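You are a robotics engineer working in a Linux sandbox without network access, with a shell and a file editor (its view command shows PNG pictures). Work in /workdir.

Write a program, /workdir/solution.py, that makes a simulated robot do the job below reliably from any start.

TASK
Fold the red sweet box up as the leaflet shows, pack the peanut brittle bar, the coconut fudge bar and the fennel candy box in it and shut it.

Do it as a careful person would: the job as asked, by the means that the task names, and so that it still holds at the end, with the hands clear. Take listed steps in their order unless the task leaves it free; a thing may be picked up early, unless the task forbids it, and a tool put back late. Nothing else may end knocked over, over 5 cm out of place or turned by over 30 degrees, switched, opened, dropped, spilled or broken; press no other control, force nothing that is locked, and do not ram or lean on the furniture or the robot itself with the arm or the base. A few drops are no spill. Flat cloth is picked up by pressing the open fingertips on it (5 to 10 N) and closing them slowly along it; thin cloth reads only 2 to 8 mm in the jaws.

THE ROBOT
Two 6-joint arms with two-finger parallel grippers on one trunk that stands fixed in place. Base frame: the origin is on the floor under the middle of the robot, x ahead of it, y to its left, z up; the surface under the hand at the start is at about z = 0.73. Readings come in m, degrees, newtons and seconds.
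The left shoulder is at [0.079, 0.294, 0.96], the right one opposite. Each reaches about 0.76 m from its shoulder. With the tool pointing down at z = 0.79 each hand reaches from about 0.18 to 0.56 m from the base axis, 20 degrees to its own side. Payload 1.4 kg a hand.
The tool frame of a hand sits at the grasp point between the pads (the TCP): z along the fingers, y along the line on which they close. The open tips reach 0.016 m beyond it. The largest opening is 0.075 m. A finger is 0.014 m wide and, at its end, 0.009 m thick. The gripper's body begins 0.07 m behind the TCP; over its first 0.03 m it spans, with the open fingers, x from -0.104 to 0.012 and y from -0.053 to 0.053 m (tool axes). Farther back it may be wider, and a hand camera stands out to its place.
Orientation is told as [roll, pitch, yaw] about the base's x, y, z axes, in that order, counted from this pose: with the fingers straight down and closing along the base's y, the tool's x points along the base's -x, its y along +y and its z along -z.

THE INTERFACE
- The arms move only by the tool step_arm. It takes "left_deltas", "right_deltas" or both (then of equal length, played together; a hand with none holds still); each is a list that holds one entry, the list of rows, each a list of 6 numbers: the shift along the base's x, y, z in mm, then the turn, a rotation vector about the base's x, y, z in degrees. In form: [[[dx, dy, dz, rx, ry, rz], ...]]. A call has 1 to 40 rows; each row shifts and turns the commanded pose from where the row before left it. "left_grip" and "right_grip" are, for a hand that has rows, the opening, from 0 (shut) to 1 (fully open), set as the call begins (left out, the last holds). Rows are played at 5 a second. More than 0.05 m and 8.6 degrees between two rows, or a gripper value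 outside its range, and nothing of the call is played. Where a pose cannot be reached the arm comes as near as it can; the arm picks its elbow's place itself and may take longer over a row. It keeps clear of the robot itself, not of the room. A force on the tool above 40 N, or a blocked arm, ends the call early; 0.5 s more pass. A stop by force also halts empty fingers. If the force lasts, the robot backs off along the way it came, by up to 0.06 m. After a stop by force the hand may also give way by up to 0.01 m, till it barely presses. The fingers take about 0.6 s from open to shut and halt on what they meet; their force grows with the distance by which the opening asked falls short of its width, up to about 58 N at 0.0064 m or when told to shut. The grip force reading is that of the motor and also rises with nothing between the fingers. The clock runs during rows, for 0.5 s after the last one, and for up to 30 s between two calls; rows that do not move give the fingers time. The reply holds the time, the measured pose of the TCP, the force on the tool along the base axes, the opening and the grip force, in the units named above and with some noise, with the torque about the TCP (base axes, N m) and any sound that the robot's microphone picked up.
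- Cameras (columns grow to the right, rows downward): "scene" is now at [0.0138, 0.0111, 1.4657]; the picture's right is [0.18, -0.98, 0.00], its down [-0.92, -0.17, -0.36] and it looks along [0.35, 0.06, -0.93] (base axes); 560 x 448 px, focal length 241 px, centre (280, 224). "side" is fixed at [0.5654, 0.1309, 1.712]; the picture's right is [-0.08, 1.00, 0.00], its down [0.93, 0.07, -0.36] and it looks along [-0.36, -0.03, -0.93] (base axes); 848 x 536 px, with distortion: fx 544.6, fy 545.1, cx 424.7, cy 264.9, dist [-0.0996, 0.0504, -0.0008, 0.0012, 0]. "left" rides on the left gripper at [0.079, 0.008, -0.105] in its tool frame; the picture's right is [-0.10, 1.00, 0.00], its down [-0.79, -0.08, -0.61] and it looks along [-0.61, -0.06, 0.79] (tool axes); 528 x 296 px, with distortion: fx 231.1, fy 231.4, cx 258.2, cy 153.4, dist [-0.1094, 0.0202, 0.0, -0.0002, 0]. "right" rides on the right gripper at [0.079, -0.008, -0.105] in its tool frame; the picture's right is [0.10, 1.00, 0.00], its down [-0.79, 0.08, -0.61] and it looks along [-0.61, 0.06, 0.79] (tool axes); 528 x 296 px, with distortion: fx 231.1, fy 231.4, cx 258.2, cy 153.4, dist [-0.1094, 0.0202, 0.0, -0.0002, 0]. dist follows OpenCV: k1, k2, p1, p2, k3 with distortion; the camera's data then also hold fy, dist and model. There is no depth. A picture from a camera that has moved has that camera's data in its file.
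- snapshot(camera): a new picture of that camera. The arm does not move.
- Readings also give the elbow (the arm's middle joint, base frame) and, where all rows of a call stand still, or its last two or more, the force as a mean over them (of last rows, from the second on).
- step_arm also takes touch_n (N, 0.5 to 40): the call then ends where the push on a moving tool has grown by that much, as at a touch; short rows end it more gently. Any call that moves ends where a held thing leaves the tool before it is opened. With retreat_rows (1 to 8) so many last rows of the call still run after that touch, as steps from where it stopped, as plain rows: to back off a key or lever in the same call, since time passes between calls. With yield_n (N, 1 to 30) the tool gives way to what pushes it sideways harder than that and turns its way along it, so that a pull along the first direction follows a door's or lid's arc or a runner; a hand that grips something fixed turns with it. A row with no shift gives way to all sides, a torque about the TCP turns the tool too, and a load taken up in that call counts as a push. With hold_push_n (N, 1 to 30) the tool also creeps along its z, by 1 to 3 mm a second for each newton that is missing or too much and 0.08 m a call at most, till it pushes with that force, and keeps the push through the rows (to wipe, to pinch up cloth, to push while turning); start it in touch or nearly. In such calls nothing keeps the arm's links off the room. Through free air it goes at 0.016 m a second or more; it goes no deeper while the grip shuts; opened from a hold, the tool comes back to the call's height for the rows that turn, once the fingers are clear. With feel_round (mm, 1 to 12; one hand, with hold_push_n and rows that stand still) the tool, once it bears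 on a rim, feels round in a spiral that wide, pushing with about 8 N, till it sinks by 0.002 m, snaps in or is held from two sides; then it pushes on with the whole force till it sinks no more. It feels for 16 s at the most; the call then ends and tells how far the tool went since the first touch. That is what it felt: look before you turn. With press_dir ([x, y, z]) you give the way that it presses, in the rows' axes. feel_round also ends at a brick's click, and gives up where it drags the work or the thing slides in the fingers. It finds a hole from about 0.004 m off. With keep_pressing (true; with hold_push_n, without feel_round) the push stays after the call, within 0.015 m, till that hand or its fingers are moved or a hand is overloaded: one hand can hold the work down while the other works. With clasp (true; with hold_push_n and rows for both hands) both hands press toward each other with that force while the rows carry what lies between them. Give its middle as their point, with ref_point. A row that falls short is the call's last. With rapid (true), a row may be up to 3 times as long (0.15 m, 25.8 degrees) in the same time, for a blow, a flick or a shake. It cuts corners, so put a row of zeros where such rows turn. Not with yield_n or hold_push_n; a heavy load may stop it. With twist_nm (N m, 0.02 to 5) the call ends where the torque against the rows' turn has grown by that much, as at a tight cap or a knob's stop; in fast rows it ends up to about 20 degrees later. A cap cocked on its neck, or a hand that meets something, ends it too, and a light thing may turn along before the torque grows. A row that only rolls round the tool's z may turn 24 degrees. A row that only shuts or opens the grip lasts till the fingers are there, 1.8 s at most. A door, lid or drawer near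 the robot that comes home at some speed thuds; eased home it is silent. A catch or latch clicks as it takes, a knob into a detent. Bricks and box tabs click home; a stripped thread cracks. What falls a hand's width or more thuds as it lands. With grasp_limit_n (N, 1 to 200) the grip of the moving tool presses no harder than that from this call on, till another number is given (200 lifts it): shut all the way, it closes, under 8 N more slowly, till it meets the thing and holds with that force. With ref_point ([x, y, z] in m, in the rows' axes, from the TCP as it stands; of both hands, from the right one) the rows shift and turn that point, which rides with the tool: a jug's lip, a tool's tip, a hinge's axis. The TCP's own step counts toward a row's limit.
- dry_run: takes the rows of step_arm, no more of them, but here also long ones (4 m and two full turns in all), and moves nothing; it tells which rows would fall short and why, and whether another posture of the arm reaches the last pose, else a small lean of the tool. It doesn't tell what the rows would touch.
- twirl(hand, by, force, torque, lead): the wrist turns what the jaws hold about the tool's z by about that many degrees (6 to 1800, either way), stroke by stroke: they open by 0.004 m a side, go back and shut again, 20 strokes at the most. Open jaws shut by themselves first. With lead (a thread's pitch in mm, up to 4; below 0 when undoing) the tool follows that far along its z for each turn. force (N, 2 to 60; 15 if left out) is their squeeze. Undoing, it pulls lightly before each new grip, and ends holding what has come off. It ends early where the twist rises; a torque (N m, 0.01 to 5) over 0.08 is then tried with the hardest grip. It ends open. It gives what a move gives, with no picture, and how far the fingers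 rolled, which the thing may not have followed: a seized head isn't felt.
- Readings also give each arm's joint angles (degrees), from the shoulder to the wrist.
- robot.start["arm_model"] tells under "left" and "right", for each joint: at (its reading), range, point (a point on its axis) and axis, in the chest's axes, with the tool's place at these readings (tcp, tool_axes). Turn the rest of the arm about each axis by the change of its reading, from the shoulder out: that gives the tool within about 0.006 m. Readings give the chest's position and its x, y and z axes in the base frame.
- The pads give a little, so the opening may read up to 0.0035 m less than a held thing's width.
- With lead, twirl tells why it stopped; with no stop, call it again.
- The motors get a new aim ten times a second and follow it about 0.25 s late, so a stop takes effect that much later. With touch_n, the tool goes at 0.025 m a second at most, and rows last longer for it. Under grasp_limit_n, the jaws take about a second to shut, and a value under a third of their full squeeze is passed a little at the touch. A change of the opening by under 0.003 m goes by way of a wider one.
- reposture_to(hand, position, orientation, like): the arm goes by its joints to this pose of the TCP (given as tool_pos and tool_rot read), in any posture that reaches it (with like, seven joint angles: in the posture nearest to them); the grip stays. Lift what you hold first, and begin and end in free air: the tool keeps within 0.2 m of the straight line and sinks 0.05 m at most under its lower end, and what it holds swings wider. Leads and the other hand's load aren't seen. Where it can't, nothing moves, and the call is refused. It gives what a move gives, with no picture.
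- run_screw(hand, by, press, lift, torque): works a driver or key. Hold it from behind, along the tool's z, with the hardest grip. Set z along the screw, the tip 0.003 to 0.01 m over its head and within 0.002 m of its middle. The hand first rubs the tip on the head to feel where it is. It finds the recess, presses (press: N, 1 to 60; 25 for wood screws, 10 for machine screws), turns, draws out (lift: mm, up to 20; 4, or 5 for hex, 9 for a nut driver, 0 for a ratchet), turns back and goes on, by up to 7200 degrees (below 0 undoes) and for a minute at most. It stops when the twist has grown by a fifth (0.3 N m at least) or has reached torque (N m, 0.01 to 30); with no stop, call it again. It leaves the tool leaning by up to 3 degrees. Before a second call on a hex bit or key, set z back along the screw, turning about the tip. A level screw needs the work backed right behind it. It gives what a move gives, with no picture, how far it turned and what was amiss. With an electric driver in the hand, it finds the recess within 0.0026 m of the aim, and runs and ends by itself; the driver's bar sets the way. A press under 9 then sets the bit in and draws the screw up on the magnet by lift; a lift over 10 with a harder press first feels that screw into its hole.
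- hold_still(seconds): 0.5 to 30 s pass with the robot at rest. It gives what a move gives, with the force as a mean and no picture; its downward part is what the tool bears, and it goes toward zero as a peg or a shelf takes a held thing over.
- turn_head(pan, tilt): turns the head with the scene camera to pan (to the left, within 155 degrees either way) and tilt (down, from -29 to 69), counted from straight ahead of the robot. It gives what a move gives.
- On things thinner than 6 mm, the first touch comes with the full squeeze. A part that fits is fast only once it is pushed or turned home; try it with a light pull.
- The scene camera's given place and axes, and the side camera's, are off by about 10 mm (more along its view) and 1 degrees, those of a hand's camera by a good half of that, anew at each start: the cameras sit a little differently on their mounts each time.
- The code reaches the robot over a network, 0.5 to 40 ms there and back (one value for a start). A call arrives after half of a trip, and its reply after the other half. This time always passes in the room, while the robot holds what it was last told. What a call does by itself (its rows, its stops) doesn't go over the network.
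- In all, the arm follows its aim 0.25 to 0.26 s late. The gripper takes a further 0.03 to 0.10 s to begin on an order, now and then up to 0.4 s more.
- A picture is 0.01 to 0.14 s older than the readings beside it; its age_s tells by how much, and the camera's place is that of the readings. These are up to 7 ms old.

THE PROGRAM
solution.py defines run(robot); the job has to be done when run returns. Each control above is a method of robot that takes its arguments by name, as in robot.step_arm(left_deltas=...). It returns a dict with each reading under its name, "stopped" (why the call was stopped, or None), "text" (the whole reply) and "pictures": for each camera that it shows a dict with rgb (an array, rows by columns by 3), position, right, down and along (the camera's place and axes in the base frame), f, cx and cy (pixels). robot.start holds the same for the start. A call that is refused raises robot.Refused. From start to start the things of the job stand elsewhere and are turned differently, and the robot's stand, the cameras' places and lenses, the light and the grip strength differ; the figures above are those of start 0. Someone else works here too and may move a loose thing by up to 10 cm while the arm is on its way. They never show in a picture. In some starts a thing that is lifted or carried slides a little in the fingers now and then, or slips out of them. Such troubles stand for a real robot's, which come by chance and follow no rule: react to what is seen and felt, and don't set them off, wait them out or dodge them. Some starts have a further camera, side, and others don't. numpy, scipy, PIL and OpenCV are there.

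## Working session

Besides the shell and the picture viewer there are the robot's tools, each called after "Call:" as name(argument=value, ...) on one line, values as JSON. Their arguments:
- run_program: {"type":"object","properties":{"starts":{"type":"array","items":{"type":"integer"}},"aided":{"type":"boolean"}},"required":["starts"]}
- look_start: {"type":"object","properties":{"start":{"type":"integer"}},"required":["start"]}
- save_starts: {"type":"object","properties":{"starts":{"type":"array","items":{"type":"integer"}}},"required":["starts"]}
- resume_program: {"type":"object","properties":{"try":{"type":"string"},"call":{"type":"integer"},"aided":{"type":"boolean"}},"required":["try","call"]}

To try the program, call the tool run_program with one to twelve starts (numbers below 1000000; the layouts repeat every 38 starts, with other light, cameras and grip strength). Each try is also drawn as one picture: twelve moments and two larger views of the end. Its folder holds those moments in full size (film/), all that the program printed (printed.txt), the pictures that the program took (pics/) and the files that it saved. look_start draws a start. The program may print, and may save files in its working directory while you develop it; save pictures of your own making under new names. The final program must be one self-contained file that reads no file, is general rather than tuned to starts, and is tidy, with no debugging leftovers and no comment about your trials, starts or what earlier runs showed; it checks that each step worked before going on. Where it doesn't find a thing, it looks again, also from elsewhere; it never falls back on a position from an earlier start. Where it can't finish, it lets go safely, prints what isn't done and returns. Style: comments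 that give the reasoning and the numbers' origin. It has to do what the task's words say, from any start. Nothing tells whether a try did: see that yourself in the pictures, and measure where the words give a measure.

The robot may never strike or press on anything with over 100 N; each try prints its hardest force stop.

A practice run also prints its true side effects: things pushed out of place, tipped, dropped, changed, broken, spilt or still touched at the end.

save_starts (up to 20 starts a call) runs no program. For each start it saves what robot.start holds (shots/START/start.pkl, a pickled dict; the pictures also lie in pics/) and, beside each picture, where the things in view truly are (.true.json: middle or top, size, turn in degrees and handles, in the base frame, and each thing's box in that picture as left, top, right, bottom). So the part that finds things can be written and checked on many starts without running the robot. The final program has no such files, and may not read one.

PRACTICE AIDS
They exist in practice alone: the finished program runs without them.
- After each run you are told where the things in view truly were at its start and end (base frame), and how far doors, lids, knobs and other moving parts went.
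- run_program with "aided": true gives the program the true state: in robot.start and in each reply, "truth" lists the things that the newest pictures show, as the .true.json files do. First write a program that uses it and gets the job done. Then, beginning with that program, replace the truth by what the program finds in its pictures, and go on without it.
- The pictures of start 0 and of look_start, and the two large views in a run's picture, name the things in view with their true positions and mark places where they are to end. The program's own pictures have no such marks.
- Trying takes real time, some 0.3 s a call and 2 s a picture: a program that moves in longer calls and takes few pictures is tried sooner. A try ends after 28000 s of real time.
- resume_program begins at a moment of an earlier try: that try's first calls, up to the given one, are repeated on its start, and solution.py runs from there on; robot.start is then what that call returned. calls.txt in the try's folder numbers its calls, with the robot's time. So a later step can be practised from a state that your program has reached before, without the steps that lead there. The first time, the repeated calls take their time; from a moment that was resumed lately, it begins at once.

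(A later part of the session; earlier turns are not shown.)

```bash
cd /workdir; cat model.py
```

```text
from core import *
TABLE=.73
def mirror(P): return [(-x,y) for x,y in P][::-1]
def both(P): return P+mirror(P)
def flip(P): return [(x,-y) for x,y in P][::-1]
EAR=[(89.9,62.8),(142,62.8),(145.3,65.5),(145.3,106),(123,119.5),(89.9,122.8)]
# name: parent, point on the crease, direction from the crease to the free end, outline
PANELS={'base':(None,(0,0),(0,0),both([(93.3,-59),(93.3,59)])),
 'front':('base',(0,-59),(0,-1),both([(0,-113.5),(7.4,-116.6),(10.5,-124),(89.9,-123.5),(89.9,-59)])),
 'back':('base',(0,59),(0,1),both([(89.9,59),(89.9,123.8)])),
 'lid':('back',(0,123.8),(0,1),both([(82,123.8),(82,238.5)])),
 'flap':('lid',(0,238.5),(0,1),both([(78.3,238.5),(78.3,279),(75.8,288),(69,294.8),(60,297.3)]))}
for s,n in ((1,'R'),(-1,'L')):
    m=(lambda P:P) if s>0 else mirror
    PANELS.update({'fear'+n:('front',(89.9*s,0),(s,0),m(flip(EAR))),'bear'+n:('back',(89.9*s,0),(s,0),m(EAR)),
     'outer'+n:('base',(93.3*s,0),(s,0),m([(93.3,-60.3),(158.3,-60.3),(158.3,60.3),(93.3,60.3)])),
     'top'+n:('outer'+n,(158.3*s,0),(s,0),m([(158.3,-56),(165.1,-56),(165.1,56),(158.3,56)])),
     'inner'+n:('top'+n,(165.1*s,0),(s,0),m([(165.1,-56),(228.5,-54),(228.5,54),(165.1,56)])),
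     'wing'+n:('lid',(82*s,0),(s,0),m([(82,126.5),(95,129.5),(108,137.5),(124,153.5),(138.5,175),(138.5,212.5),(82,232)]))})
TRUTH={'front':'front wall','back':'back wall','lid':'lid','flap':'tuck flap'}
for n,w in (('R','right'),('L','left')): TRUTH.update({'fear'+n:w+' front ear','bear'+n:w+' back ear','outer'+n:w+' outer wall','top'+n:w+' wall top','inner'+n:w+' inner wall','wing'+n:w+' lid wing'})
def frames(ang):
    """flat blank (mm) -> box frame (mm), for each panel"""
    F={}
    for n,(par,c,d,_) in PANELS.items():
        if par is None: F[n]=(np.zeros(3),np.eye(3)); continue
        r=rot(np.array([d[1],-d[0],0])*ang.get(n,0)*DEG); c=np.array([*c,1.5]); t,R=F[par]; F[n]=(t+R@(c-r@c),R@r)
    return F
def tool(z,y):
    z=np.array(z,float); z/=np.linalg.norm(z); y=np.array(y,float); y-=z*(y@z); y/=np.linalg.norm(y); return np.c_[np.cross(y,z),y,z]
def hand_points(w):
    P=[];L=[]
    for s in (1,-1):
        for z,x0,x1,t in ((16,-5,6,9),(8,-11,6,9),(0,-19,6,9),(-13,-30,6,9),(-26,-41,6,13),(-40,-52,6,19),(-55,-65,6,19)):
            for x in np.linspace(x0,x1,int((x1-x0)/12)+2):
                for y in (0,t): P.append((x,s*(w/2+y),z)); L.append('finger')
    for z in (-70,-85,-100):
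        for x in np.linspace(-104,12,7):
            for y in np.linspace(-53,53,7):
                if z==-70 or abs(y)>52 or x in (-104,12): P.append((x,y,z)); L.append('body')
    for z in (-130,-160,-190):
        for a in np.arange(0,360,30)*DEG: P.append((-45+40*np.cos(a),40*np.sin(a),z)); L.append('body')
    for x in (30,50): P.append((x,0,-120)); L.append('cam')
    a=np.array([-.61,0,.79]); u=np.array([.79,0,.61])
    for i in (-21,21):
        for j in (-21,21):
            for k in (0,-25): P.append(np.array([79,j,-105])+i*u+k*a); L.append('cam')
    return np.array(P,float),np.array(L)
def panel_dist(X,name,F):
    t,R=F[name]; Y=(X-t)@R; V=np.array(PANELS[name][3],float); E=np.roll(V,-1,0)-V
    d=Y[:,None,:2]-V; u=np.clip((d*E).sum(2)/np.maximum((E*E).sum(1),1e-9),0,1); e=np.linalg.norm(d-u[...,None]*E,axis=2).min(1)
    c=E[:,0]*d[...,1]-E[:,1]*d[...,0]; y0=V[:,1]<=Y[:,1,None]; y1=np.roll(y0,-1,1); ins=((y0&~y1&(c>0)).sum(1)-(~y0&y1&(c<0)).sum(1))!=0
    return np.hypot(np.where(ins,0,e),Y[:,2]-1.5)-1.5
def on(panel,ang,tip,z,y,pt=(0,0,16)):
    t,R=frames(ang)[panel]; Rt=R@tool(z,y); return t+R@np.array(tip,float)-Rt@np.array(pt,float),Rt
def at(P,R,pt=(0,0,16)): return np.array(P,float)-R@np.array(pt,float),R
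def turned(pose,c,w):
    r=rot(np.array(w,float)*DEG); c=np.array(c,float); return c+r@(pose[0]-c),r@pose[1]
def shifted(pose,d): return pose[0]+d,pose[1]
def backed(pose,d): return pose[0]-d*pose[1][:,2],pose[1]
sin=lambda a:np.sin(a*DEG)
cos=lambda a:np.cos(a*DEG)
class Dev(Bot):
    """poses in the box frame, mm"""
    def begin(s,start):
        cal=pickle.load(open('/workdir/v/cal18.pkl','rb'))
        for h,a in s.arm.items(): a.cal=cal[start,h]; a.aim=a.pose()
        s.locate()
    def locate(s): s.pb,s.Rb=s.box()
    def W(s,pose): return s.pb+s.Rb@pose[0]*MM,s.Rb@pose[1]
    def B(s,pose): return s.Rb.T@(pose[0]-s.pb)/MM,s.Rb.T@pose[1]
    def aim(s,h): return s.B(s.arm[h].aim)
    def mv(s,h,*poses,grip=None,F=None,pt=(0,0,16),**kw):
        if F is not None: kw['push']=(s.Rb@np.array((0,0,-F) if np.isscalar(F) else F,float),np.array(pt)*MM)
        if grip is not None: kw[h+'_grip']=grip/75
        return s.go(**{h:[s.W(p) for p in poses] or [s.arm[h].aim]},**kw)
    def swing(s,h,pose,grip=None,**kw):
        if grip is not None: kw[h+'_grip']=grip/75
        return s.go(**{h:s.arm[h].swing(*s.W(pose))},step=.05,turn=8.5,**kw)
    def sh(s,h,tag='',pt=(0,0,16)):
        a=s.arm[h]; p,R=s.B(a.pose()); pa,Ra=s.aim(h); pt=np.array(pt,float); t=s.truth['red sweet box']; pb,Rb=s.box()
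        an=' '.join(f"{k}={s.truth[n]['now']:.0f}" for k,n in TRUTH.items() if n in s.truth and abs(s.truth[n].get('now',0))>.9)
        print(s.n,f'{s.clock:.0f}s',tag,h[0],np.round(p+R@pt).astype(int),'err',np.round(p+R@pt-pa-Ra@pt).astype(int),np.round(rotvec(R@Ra.T)/DEG).astype(int),'F',np.round(s.Rb.T@a.force).astype(int),f'w{a.width*1000:.1f}/{a.squeeze:.0f}',an,'| box',np.round(s.Rb.T@(np.array(t['centre'])-s.pb)/MM).astype(int),round(rotvec(Rb@s.Rb.T)[2]/DEG,1),t['tilt'])
def guard(f):
    def run(robot):
        try: f(robot)
        except Stop: print('ABORT')
    return run
def pinch(panel,ang,tip,pitch,flip=1,s=(0,1),out=(1,0)):
    z=-(cos(pitch)*np.array([*s,0.])+sin(pitch)*np.array([*out,0.]))
    return on(panel,ang,(*tip,1.5),z,(0,0,flip))
def drag(b,goal,pts,N=7):
    d0=np.arctan2(b.Rb[1,0],b.Rb[0,0])/DEG; p0=b.pb.copy(); g=np.array([*goal[:2],TABLE]); dd=(goal[2]-90-d0+180)%360-180
    def pose(h,t,z):
        P,R=pts[h]; Rb=rz(d0+dd*t); p,R=at((*P,z),R); return p0+(g-p0)*t+Rb@p*MM,Rb@R
    b.go(**{h:b.arm[h].swing(*pose(h,0,35)) for h in pts},step=.05,turn=8.5,left_grip=0,right_grip=0)
    b.go(**{h:pose(h,0,4) for h in pts},step=.01); b.go(**{h:pose(h,0,3) for h in pts},push=(np.array([0,0,-N]),np.array([0,0,.016])))
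    b.go(**{h:[pose(h,t,3) for t in np.linspace(0,1,12)[1:]] for h in pts},step=.015)
    b.go(**{h:pose(h,1,40) for h in pts},push=(np.zeros(3),np.zeros(3)),step=.012); b.locate()
def straddle(b,h,E,n,pitch,sg,T,G=17,N=18,hold=2,gap=4):
    """E: point of the edge, n: outward normal (box frame)"""
    n=np.array([*n,0.]); up=np.array([0,0,1.]); ax=np.cross(n,up)
    R=tool(-up,sg*n); R=R@ry(pitch); lean=lambda t:rot(ax*t*DEG)@R; xo=5*np.sign(-pitch) if pitch else 0
    A=(xo,sg*37.5,16); P=np.array([*E,0.])+n*gap; W=lambda:b.arm[h].width*1000
    b.swing(h,at(P+30*up,lean(-6),A),grip=75); b.mv(h,at(P+8*up,lean(-6),A),at(P+2*up,lean(-6),A),step=.006)
    b.mv(h,at(P,lean(-6),A),F=.5,pt=A); P=P-n*(gap+1)
    b.mv(h,at(P,lean(-6),A),F=np.array([0,0,-.5])-n*.5,pt=A,step=.003)
    b.mv(h,at(P,lean(-2.5),A),F=14,pt=(xo,-sg*10,16))
    b.mv(h,grip=0,grasp_limit_n=9,wait=5); w=W(); b.sh(h,'shut',(xo,sg*w/2,16)); ok=w>55
    if ok:
        Bp=(xo,-sg*(w/2+9),16); p,Rn=b.B(b.arm[h].pose()); Q=p+Rn@Bp; Q[2]=3
        b.mv(h,*[at(Q+n*t*.1,lean(t),Bp) for t in np.r_[0,np.linspace(4,T,8)]],F=N,pt=Bp,grip=0,grasp_limit_n=G,turn=7); b.sh(h,'tilt',(xo,-sg*(W()/2+9),16)); ok=W()>48
        if hold and ok: b.hold(hold)
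    b.mv(h,backed(b.aim(h),8),F=0,grip=75,step=.008); b.mv(h,backed(b.aim(h),20),step=.02); b.swing(h,at(P-20*n+70*up,lean(10),A)); b.sh(h,'free'); b.locate()
    return ok
def ang(b,k): return b.truth[TRUTH[k]]['now']
def carried(b,pose,goal,t):
    """pose in the box frame, with the box t of the way to goal"""
    d0=np.arctan2(b.Rb[1,0],b.Rb[0,0])/DEG; dd=(goal[2]-90-d0+180)%360-180; r=rz(dd*t)
    return b.Rb.T@(np.array([*goal[:2],TABLE])-b.pb)/MM*t+r@pose[0],r@pose[1]
def bdir(b): return (np.arctan2(b.Rb[1,0],b.Rb[0,0])/DEG+90+180)%360-180
def shove(b,h,P,a):
    R=tool((0,0,-1),(-1,0,0)); P=np.array([*P,0.]); c=np.array([0,59,0.]); c=c-(P-c)*150**2/((P-c)@(P-c)); p0=at(P,R)
    b.swing(h,shifted(p0,(0,0,30)),grip=0); b.mv(h,shifted(p0,(0,0,2)),step=.01); b.mv(h,p0,F=.3)
    b.mv(h,*[turned(p0,c,(0,0,t)) for t in np.linspace(0,a,8)[1:]],step=.015); b.mv(h,shifted(b.aim(h),(0,0,30)),F=0,step=.012); b.sh(h,'shoved'); b.locate()
def slide(b,h,goal,P=(40,0),N=6):
    R=tool((0,0,-1),(-1,0,0)); p0=at((*P,3),R); d=b.Rb.T@(np.array([*goal[:2],TABLE])-b.pb)/MM
    b.swing(h,shifted(p0,(0,0,30)),grip=0); b.mv(h,shifted(p0,(0,0,2)),step=.01); b.mv(h,p0,F=N)
    b.mv(h,shifted(p0,d),step=.012); b.mv(h,shifted(b.aim(h),(0,0,30)),F=0,step=.012); b.sh(h,f'slid {d.round()}'); b.locate()
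def scoop(b,h,f,psi,th,edge,sgn,w=50):
    nrm=np.array([0,sgn*sin(psi),-cos(psi)]); off=max(w/2,edge*sin(psi-th)+7) if psi>th+5 else w/2
    p0=shifted(f(psi),nrm*(off-w/2))
    b.swing(h,backed(p0,45),grip=w); b.mv(h,p0,step=.012); b.sh(h,'in')
    b.mv(h,shifted(f(psi),nrm*(off-w/2)*.5),f(psi),grip=0,grasp_limit_n=200,step=.008,wait=2); b.sh(h,'shut')
def setbox(b,goal): b.pb=np.array([*goal[:2],TABLE]); b.Rb=rz(goal[2]-90)
def bend(b,h,f,a0,a1,goal=None,F=5):
    n=int(abs(a1-a0)/5)+1
    b.mv(h,*[carried(b,f(a0+(a1-a0)*t),goal,t) if goal else f(a0+(a1-a0)*t) for t in np.arange(1,n+1)/n],F=F,turn=6,step=.012)
    if goal: setbox(b,goal)
    b.sh(h,f'bent {a1}')
def cage(b,goal,pts):
    R=tool((0,0,-1),(-1,0,0)); P={h:at((*p,0),R) for h,p in pts.items()}
    b.go(**{h:b.arm[h].swing(*b.W(shifted(P[h],(0,0,35)))) for h in P},step=.05,turn=8.5,left_grip=0,right_grip=0)
    b.go(**{h:b.W(shifted(P[h],(0,0,2))) for h in P},step=.008); b.go(**{h:b.W(P[h]) for h in P},push=(np.array([0,0,-3.]),np.array([0,0,.016])))
    b.go(**{h:[b.W(carried(b,P[h],goal,t)) for t in np.linspace(0,1,12)[1:]] for h in P},step=.012)
    b.go(**{h:b.W(shifted(carried(b,P[h],goal,1),(0,0,40))) for h in P},push=(np.zeros(3),np.zeros(3)),step=.012); b.locate(); print('caged',b.pb*1000,bdir(b))
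def radius(b,h,a):
    p,R=b.B(b.arm[h].pose()); r=((p+16*R[:,2])[2]-1.5)/sin(a); print('r',round(r,1)); return r
def unit(v): v=np.array(v,float); return v/np.linalg.norm(v)
HAND={1:'right',-1:'left'}
def hand(s,lean,pitch,yaw=0):
    """body leaning outward (side s) and toward the front; yaw 0: camera to the front, 90: camera outward"""
    return ry(s*lean)@rx(pitch)@rz(s*yaw)@tool((0,0,-1),(-1,0,0))
def holder(b,s,P,R,N=16):
    h=HAND[s]; p=at((*P,3),R); b.swing(h,shifted(p,(0,0,100)),grip=0); b.mv(h,shifted(p,(0,0,4)),step=.02); b.mv(h,p,F=N); b.sh(h,'holds')
EARKEYS={1:[(-20,58,5,25,35),(30,55,10,30,35),(70,42,27,55,32),(110,33,24,90,27),(140,36,22,90,25),(175,36,26,90,25)],
        -1:[(-20,35,0,90,35),(70,35,0,90,32),(140,35,-8,90,20),(175,35,-15,90,20)]}
def earpose(s,e,a,th,r=40):
    K=np.array(EARKEYS[e],float); l,p,y,z=[np.interp(a,K[:,0],K[:,i]) for i in range(1,5)]; n=np.array([s*sin(a),e*cos(a),0])
    return at(np.array([s*89.9,e*(59+z*cos(th)),z])+r*np.array([s*cos(a),-e*sin(a),0])+n*(1.5+np.hypot(6*sin(a),9*cos(a))),hand(s,l,p,y))
def ear(b,s,e,top=172,F=5,hold=0):
    h=HAND[s]; th=ang(b,'back' if e>0 else 'front'); P=lambda a:earpose(s,e,a,th)
    b.swing(h,shifted(P(-20),(s*40,0,30)),grip=0); b.mv(h,P(-20),step=.015); b.sh(h,'at')
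    for a0,a1,f in ((-20,60,1),(60,120,2),(120,150,3),(150,top,F)):
        b.mv(h,*[P(a) for a in np.linspace(a0,a1,int((a1-a0)/12)+2)[1:]],F=np.array([-s*sin(a1),-e*cos(a1),0])*f); b.sh(h,f'ear {a1}')
    if hold: b.hold(hold)
    b.mv(h,*[P(a) for a in np.linspace(top,110,6)[1:]],F=0); q=shifted(P(110),(s*25,0,0)); b.mv(h,q,shifted(q,(s*45,0,25))); b.sh(h,'free'); b.locate()
def scoop2(b,h,f,psi,th,edge,sgn,r0,r1,w=50):
    nrm=np.array([0,sgn*sin(psi),-cos(psi)]); off=max(w/2,edge*sin(psi-th)+7) if psi>th+5 else w/2
    p0=shifted(f(psi,r0),nrm*(off-w/2))
    b.swing(h,backed(p0,45),grip=w); b.mv(h,p0,step=.012); b.sh(h,'in')
    b.mv(h,f(psi,r0),f(psi,r1),grip=18,grasp_limit_n=200,step=.004); b.mv(h,grip=0,wait=2); b.sh(h,'shut')
def letgo(b,s,up=60):
    h=HAND[s]; b.mv(h,backed(b.aim(h),10),F=0); b.mv(h,shifted(b.aim(h),(0,0,up)))
def park(b,s): b.go(**{HAND[s]:b.arm[HAND[s]].swing(np.array([.3,-.3*s,.9]),DOWN)},step=.05,turn=8.5)
def walls(b,mid=(.39,-.14,-42),goal=(.41,-.11,-2)):
    h='right'
    for k in range(3):
        if ang(b,'front')>18: break
        straddle(b,h,(20,-59-65*cos(ang(b,'front'))),(0,-1),-15,1,48)
    F=lambda a,r:pinch('front',{'front':a},(-35,-59-r),22,-1,(0,-1)); f=lambda a:F(a,r)
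    scoop2(b,h,F,45,ang(b,'front'),67,-1,44,40); r=40; bend(b,h,f,45,90); r=radius(b,h,90); bend(b,h,f,90,146); b.hold(12); b.sh(h); bend(b,h,f,146,86,mid,F=0)
    b.mv(h,grip=24,wait=1); b.mv(h,backed(f(86),50)); b.sh(h,'free'); b.locate(); b.mv(h,shifted(b.aim(h),(130,40,20))); b.save()
    holder(b,-1,(-190,-20),hand(-1,5,32,0),10); b.locate()
    for k in range(4):
        if ang(b,'back')>18: break
        straddle(b,h,(117,59+61*cos(ang(b,'back'))),(0,1),-10,-1,48)
    E=lambda a,r:pinch('bearR',{'back':a},(127,59+r),22,-1); e=lambda a:E(a,r)
    scoop2(b,h,E,45,ang(b,'back'),57,1,43,39); r=39; bend(b,h,e,45,80); r=radius(b,h,80); letgo(b,-1,70); park(b,-1)
    bend(b,h,e,80,140,goal); b.hold(12); b.sh(h); bend(b,h,e,140,84,F=0)
    b.mv(h,grip=24,wait=1); b.mv(h,backed(e(84),50)); b.sh(h,'free'); b.locate()
def sidepinch(s,o,a,r=38,y=0,pit=30):
    n='R' if s>0 else 'L'; t=(a-o)/2; T,R=frames({'outer'+n:o,'top'+n:t,'inner'+n:t})['inner'+n]
    return at(T+R@np.array([s*(165.1+r),y,1.5]),hand(s,90-a,pit,0))
def rollpose(s,x,z,lean,w,y=-15,pit=20):
    """x, z: pad-side tip of the inner finger"""
    R=hand(s,lean,pit,0); return at((s*x,y,z),R,(0,s*w/2,16))
def sidelift(b,s):
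    h=HAND[s]; n='R' if s>0 else 'L'; A=lambda:sum(ang(b,k+n) for k in ('outer','top','inner'))
    for k in range(3):
        if A()>12: break
        straddle(b,h,(s*(165+63.4*cos(A())),-15),(s,0),-25,-s,44)
    w=50; off=max(w/2,66*sin(45-A())+7); p0=shifted(sidepinch(s,0,45,46),np.array([s*sin(45),0,-cos(45)])*(off-w/2))
    b.swing(h,backed(p0,45),grip=w); b.mv(h,p0,step=.012); b.sh(h,'in')
    b.mv(h,sidepinch(s,0,45,46),sidepinch(s,0,45,40),grip=18,grasp_limit_n=200,step=.004); b.mv(h,grip=0,wait=2); b.sh(h,'shut')
    def go(o0,a0,o1,a1,F):
        b.mv(h,*[sidepinch(s,o0+(o1-o0)*t,a0+(a1-a0)*t,40) for t in np.linspace(0,1,13)[1:]],F=F,turn=6,step=.012); b.sh(h,f'side {o1} {a1}')
    go(0,45,0,108,3); go(0,108,90,115,(-s*2,0,-1)); b.hold(4); go(90,115,50,100,0)
    b.mv(h,grip=24,wait=1); b.mv(h,backed(b.aim(h),45)); b.mv(h,shifted(b.aim(h),(s*60,0,0))); b.sh(h,'free'); b.locate()
def roll(b,s,w=44):
    h=HAND[s]; n='R' if s>0 else 'L'; o=ang(b,'outer'+n); a=o+ang(b,'top'+n)+ang(b,'inner'+n)
    def P(o,a,lean,r=40):
        T,R=frames({'outer'+n:o,'top'+n:(a-o)/2,'inner'+n:(a-o)/2})['inner'+n]; q=T+R@np.array([s*(165.1+r),0,0])
        return rollpose(s,s*q[0]+9*cos(lean),q[2]-9*sin(lean),lean,w)
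    p=P(o,a,30); b.swing(h,shifted(p,(s*25,0,40)),grip=w); b.mv(h,shifted(p,(s*15,0,0)),p,step=.015); b.sh(h,'at')
    b.mv(h,*[P(o+(88-o)*t,a+(150-a)*t,30) for t in np.linspace(0,1,8)[1:]],F=(-s*1.5,0,-1),step=.012); b.sh(h,'150')
    b.mv(h,*[P(88,a,l) for a,l in ((160,28),(170,26),(180,22),(190,18))],F=2.5,step=.012); b.sh(h,'190')
    b.mv(h,rollpose(s,96-w,45,8,w),rollpose(s,96-w,32,0,w),F=2,step=.008); b.sh(h,'down')
    r=b.mv(h,rollpose(s,84,32,0,12),grip=12,F=0,step=.004); b.sh(h,'12'); r=b.mv(h,grip=0,wait=3); b.sh(h,'shut')
    b.mv(h,grip=30,wait=1); b.mv(h,shifted(b.aim(h),(0,-15,65)),step=.015); b.sh(h,'free'); b.locate()
def natural(h,P):
    v=np.array(P[:2])-(.06,.3 if h=='left' else -.3); t=np.clip((np.linalg.norm(v)-.38)*220,0,40)
    return rz(np.arctan2(v[1],v[0])/DEG)@ry(-t)@DOWN
def cage(b,goal,pts):
    def Q(h,t,z):
        P=b.W(carried(b,(np.array([*pts[h],z],float),np.eye(3)),goal,t))[0]; R=natural(h,P); return P-.016*R[:,2],R
    b.go(**{h:b.arm[h].swing(*Q(h,0,35)) for h in pts},step=.05,turn=8.5,left_grip=0,right_grip=0)
    b.go(**{h:Q(h,0,3) for h in pts},step=.008); b.go(**{h:Q(h,0,1) for h in pts},push=(np.array([0,0,-3.]),np.array([0,0,.016])))
    b.go(**{h:[Q(h,t,1) for t in np.linspace(0,1,12)[1:]] for h in pts},step=.012)
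    b.go(**{h:Q(h,1,40) for h in pts},push=(np.zeros(3),np.zeros(3)),step=.012); b.locate(); print('caged',b.pb*1000,bdir(b))
def resume(robot,run,n,start=3):
    b=Dev(robot,f'/workdir/runs/{run:03d}_start{start}/st/{n}.pkl'); b.take(robot.start)
    for a in b.arm.values(): a.read(robot.start)
    b.locate(); print('resumed',b.pb,round(bdir(b),1)); b.sh('right'); return b
def push(b,h,P,f,s):
    """fingertip at P pushes the flat blank along f (box frame) so that its middle goes s"""
    P=np.array([*P,0.]); f=unit([*f,0]); c=np.array([0,59,0.]); w=np.cross(P-c,f)[2]/150**2; c=c+np.cross((0,0,1),f)/w
    def Q(P,z):
        P=b.pb+b.Rb@(P+(0,0,z))*MM; v=P[:2]-(.06,.3 if h=='left' else -.3); R=rz(np.arctan2(v[1],v[0])/DEG)@DOWN; return P-.016*R[:,2],R
    b.go(**{h:b.arm[h].swing(*Q(P-6*f,30)),h+'_grip':0},step=.05,turn=8.5); b.go(**{h:Q(P-6*f,2)},step=.01); b.go(**{h:Q(P-6*f,0)},push=(np.array([0,0,-.3]),np.array([0,0,.016])))
    W=[c+rot((0,0,w*t))@(P-c) for t in np.linspace(0,s,8)]
    b.go(**{h:[Q(p,0) for p in W]},step=.012); b.go(**{h:Q(W[-1],35)},push=(np.zeros(3),np.zeros(3)),step=.012); b.sh(h,'pushed'); b.locate(); print(b.pb,bdir(b))
def straddle(b,h,E,n,pitch,sg,T,slope=0,G=17,N=18,hold=2,gap=4,out=True):
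    """E: point of the edge, n: normal of the crease (box frame), slope: how the edge is turned from it"""
    n=np.array([*n,0.]); up=np.array([0,0,1.]); ax=np.cross(n,up); xo=5*np.sign(-pitch)
    R=tool(-up,sg*n); R=rz(slope-5*np.sign(xo)*(np.cross(up,R[:,0])@n))@R@ry(pitch); lean=lambda t:rot(ax*t*DEG)@R
    A=(xo,sg*37.5,16); P=np.array([*E,0.])+n*gap; W=lambda:b.arm[h].width*1000
    b.swing(h,at(P+30*up,lean(-6),A),grip=75); b.mv(h,at(P+8*up,lean(-6),A),at(P+2*up,lean(-6),A),step=.006)
    b.mv(h,at(P,lean(-6),A),F=.5,pt=A); P=P-n*(gap+1)
    b.mv(h,at(P,lean(-6),A),F=np.array([0,0,-.5])-n*.5,pt=A,step=.003)
    b.mv(h,at(P,lean(-2.5),A),F=14,pt=(xo,-sg*10,16))
    b.mv(h,grip=0,grasp_limit_n=9,wait=5); w=W(); b.sh(h,'shut',(xo,sg*w/2,16)); ok=w>55
    if ok:
        Bp=(xo,-sg*(w/2+9),16); p,Rn=b.B(b.arm[h].pose()); Q=p+Rn@Bp; Q[2]=3
        b.mv(h,at(Q,lean(-2.5),Bp),F=N,pt=Bp,grip=0,grasp_limit_n=G)
        b.mv(h,*[at(Q+n*t*.1,lean(t),Bp) for t in np.r_[0,np.linspace(4,T,8)]],F=N,pt=Bp,turn=7); b.sh(h,'tilt',(xo,-sg*(W()/2+9),16)); ok=W()>48
        if hold and ok: b.hold(hold)
    b.mv(h,backed(b.aim(h),8),F=0,grip=75,step=.008); b.mv(h,backed(b.aim(h),20),step=.02)
    if out: b.swing(h,at(P-20*n+70*up,lean(10),A))
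    b.sh(h,'free'); b.locate()
    return ok
def backwall(b,goal=(.41,-.11,-2)):
    h='right'
    for k in range(4):
        if ang(b,'back')>18: break
        straddle(b,h,(117,59+61*cos(ang(b,'back'))),(0,1),-10,-1,48,-5.7)
    E=lambda a,r:pinch('bearR',{'back':a},(127,59+r),22,-1); e=lambda a:E(a,r)
    scoop2(b,h,E,45,ang(b,'back'),57,1,43,39); r=39; bend(b,h,e,45,80); r=radius(b,h,80); letgo(b,-1,70); park(b,-1)
    bend(b,h,e,80,140,goal); b.hold(12); b.sh(h); bend(b,h,e,140,84,F=0)
    b.mv(h,grip=24,wait=1); b.mv(h,backed(e(84),50)); b.sh(h,'free'); b.locate()
def ears(b,s,x=62):
    holder(b,-s,(-s*x,20),hand(-s,35 if x>50 else 25,12,90),14); b.locate()
    ear(b,s,-1); ear(b,s,1)
def finger_points(w):
    prof=np.array([(16,-5,6,9),(8,-11,6,9),(0,-19,6,9),(-13,-30,6,9),(-26,-41,6,13),(-40,-52,6,19),(-55,-65,6,19)],float); Q=[]
    for z in np.arange(16,-56,-2.):
        x0,x1,t=[np.interp(-z,-prof[:,0],prof[:,i]) for i in (1,2,3)]
        Q+=[(x,s*(w/2+y),z) for s in (1,-1) for x in np.linspace(x0,x1,int((x1-x0)/4)+2) for y in (0,t)]
    return np.array(Q)
def inside(Y,name):
    V=np.array(PANELS[name][3],np.float32); return np.array([cv2.pointPolygonTest(V,(float(x),float(y)),False)>=0 for x,y in Y[:,:2]])
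def touch(name,angles,tip,R,w=0,pt=(0,0,16)):
    """pose with orientation R whose tip lies over the point tip of the panel and which just touches its printed side"""
    t,Rp=frames(angles)[name]; Y=(finger_points(w)-pt)@R.T@Rp+(*tip,0); off=Y[inside(Y,name),2].max()
    return at(t+Rp@np.array([*tip,-off]),R,pt)
def holder(b,s,P,R,N=14,w=0):
    h=HAND[s]; p=at((*P,3),R); b.swing(h,shifted(p,(0,0,100)),grip=w); b.mv(h,shifted(p,(0,0,4)),step=.02); b.mv(h,p,F=N); b.sh(h,'holds')
EARKEYS={1:[(-15,50,0,15),(10,50,0,15),(35,50,20,15),(60,50,30,15),(85,40,38,15),(110,20,38,15),(130,3,38,12),(175,0,38,0)],
        -1:[(-15,30,0,-55),(10,30,0,-55),(60,12,3,-55),(110,20,10,-55),(175,20,0,-55)]}
def keyed(K,a): K=np.array(K,float); return [np.interp(a,K[:,0],K[:,i]) for i in range(1,K.shape[1])]
def ear(b,s,e,top=160,F=1.6,hold=5):
    h=HAND[s]; wall='back' if e>0 else 'front'; name=wall[0]+'ear'+('R' if s>0 else 'L'); th=ang(b,wall)
    P=lambda a:touch(name,{wall:th,name:a},(s*137,e*75),hand(s,*keyed(EARKEYS[e],a)))
    b.swing(h,shifted(P(-15),(s*45,0,35)),grip=0); b.mv(h,P(-15),step=.015); b.sh(h,'at')
    for a0,a1,f in ((-15,15,F),(15,50,F),(50,85,F),(85,125,F),(125,top,F)):
        b.mv(h,*[P(a) for a in np.linspace(a0,a1,int((a1-a0)/12)+2)[1:]],F=np.array([-s*sin(a1),-e*cos(a1),0])*f); b.sh(h,f'ear {a1}')
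    if hold: b.hold(hold)
    b.mv(h,*[P(a) for a in np.linspace(top,110,6)[1:]],F=0); b.mv(h,P(85),P(70)); q=shifted(P(70),(s*20,0,5)); b.mv(h,q,shifted(q,(s*40,0,25))); b.sh(h,'free'); b.locate()
def ears(b,s):
    holder(b,-s,(-s*75,3),hand(-s,35,0,90),14,60); b.locate()
    ear(b,s,-1); ear(b,s,1)
def sideup(b,s):
    h=HAND[s]
    def go(o0,a0,o1,a1,F):
        b.mv(h,*[sidepinch(s,o0+(o1-o0)*t,a0+(a1-a0)*t,40) for t in np.linspace(0,1,11)[1:]],F=F,turn=6,step=.012); b.sh(h,f'side {o1} {a1}')
    go(0,45,92,108,(-s*1,0,0)); b.hold(8); go(92,108,56,76,0)
    b.mv(h,grip=24,wait=1); b.mv(h,backed(b.aim(h),45)); b.mv(h,shifted(b.aim(h),(s*40,0,0))); b.sh(h,'free'); b.locate()
def roll(b,s,w=44,y=-10):
    h=HAND[s]; n='R' if s>0 else 'L'; o=ang(b,'outer'+n); i=ang(b,'inner'+n); TP=(0,s*w/2,16)
    P=lambda o,t,i,l,r=42:touch('inner'+n,{'outer'+n:o,'top'+n:t,'inner'+n:i},(s*(165.1+r),y),hand(s,l,15,0),w,TP)
    def go(K0,K1,F,tag):
        K0,K1=np.array(K0,float),np.array(K1,float); a=K1[:3].sum(); b.mv(h,*[P(*(K0+(K1-K0)*t)) for t in np.linspace(0,1,5)[1:]],F=F*np.array([-s*sin(a),0,cos(a)]),step=.012); b.sh(h,tag,TP)
    K=[(o,0,i,40),(92,3,35,35),(93,20,45,30),(92,50,48,22),(91,72,50,10)]
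    p=P(*K[0]); b.swing(h,shifted(p,(s*25,0,30)),grip=w); b.mv(h,shifted(p,(s*12,0,0)),p,step=.015); b.sh(h,'at',TP)
    for K0,K1,F in zip(K,K[1:],(2,3.5,4,4)): go(K0,K1,F,f'roll {K1}')
    b.mv(h,rollpose(s,96-w,32,0,w,y,15),F=(s*2,0,-3),step=.008); b.sh(h,'down',TP); b.snap('side')
    b.mv(h,rollpose(s,84,32,0,12,y,15),grip=12,F=0,step=.004,grasp_limit_n=200); b.sh(h,'12'); b.mv(h,grip=0,wait=3); b.sh(h,'shut')
    b.mv(h,grip=30,wait=3); b.sh(h,'open'); b.mv(h,shifted(b.aim(h),(0,-15,65)),step=.015); b.sh(h,'free'); b.locate()
def deep(s,o,t,x=161,y=-5,pit=15):
    n='R' if s>0 else 'L'; T,R=frames({'outer'+n:o,'top'+n:t})['top'+n]
    return at(T+R@np.array([s*x,y,1.5]),hand(s,90-o-t,pit,0))
def topfold(b,s,o=53):
    h=HAND[s]
    def go(K0,K1,F):
        K0,K1=np.array(K0,float),np.array(K1,float); n=int(max(abs(K1-K0).max()/8,abs(K1.sum()-K0.sum())/6))+2
        b.mv(h,*[deep(s,*(K0+(K1-K0)*t)) for t in np.linspace(0,1,n)[1:]],F=F,turn=6,step=.012); b.sh(h,f'top {K1}')
    b.mv(h,grip=26,wait=1); b.mv(h,deep(s,o,10,185),deep(s,o,8),step=.01); b.sh(h,'deep'); b.mv(h,deep(s,o,3),grip=0,wait=3); b.sh(h,'shut')
    go((o,3),(15,92),2); b.hold(6); b.sh(h); go((15,92),(92,20),(-s,0,0)); b.hold(6); go((92,20),(55,42),0)
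    b.mv(h,grip=34,wait=1); b.mv(h,shifted(backed(b.aim(h),80),(-s*8,0,0))); b.mv(h,shifted(b.aim(h),(s*50,0,0))); b.sh(h,'free'); b.locate()
def roll(b,s,w=44,y=-10):
    h=HAND[s]; n='R' if s>0 else 'L'; o,t,i=[ang(b,k+n) for k in ('outer','top','inner')]; TP=(0,s*w/2,16)
    P=lambda o,t,i,l,r=42:touch('inner'+n,{'outer'+n:o,'top'+n:t,'inner'+n:i},(s*(165.1+r),y),hand(s,l,15,0),w,TP)
    def go(K0,K1,F,tag):
        K0,K1=np.array(K0,float),np.array(K1,float); a=K1[:3].sum(); b.mv(h,*[P(*(K0+(K1-K0)*t)) for t in np.linspace(0,1,5)[1:]],F=F*np.array([-s*sin(a),0,cos(a)]),step=.012); b.sh(h,tag,TP)
    K=[(o,t,i,20),(91,55,25,15),(91,75,35,10),(91,85,48,0)]
    p=P(*K[0]); b.swing(h,shifted(p,(s*25,0,30)),grip=w); b.mv(h,shifted(p,(s*12,0,0)),p,step=.015); b.sh(h,'at',TP)
    for K0,K1,F in zip(K,K[1:],(2,3,3.5)): go(K0,K1,F,f'roll {K1}')
    b.mv(h,rollpose(s,97-w,30,0,w,y,15),F=(s*2,0,-2),step=.008); b.sh(h,'down',TP); b.snap('side')
    b.mv(h,rollpose(s,84,30,0,12,y,15),grip=12,F=0,step=.004,grasp_limit_n=200); b.sh(h,'12'); b.mv(h,grip=0,wait=3); b.sh(h,'shut')
    b.mv(h,grip=30,wait=3); b.sh(h,'open'); b.mv(h,shifted(b.aim(h),(0,-15,65)),step=.015); b.sh(h,'free'); b.locate()
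```

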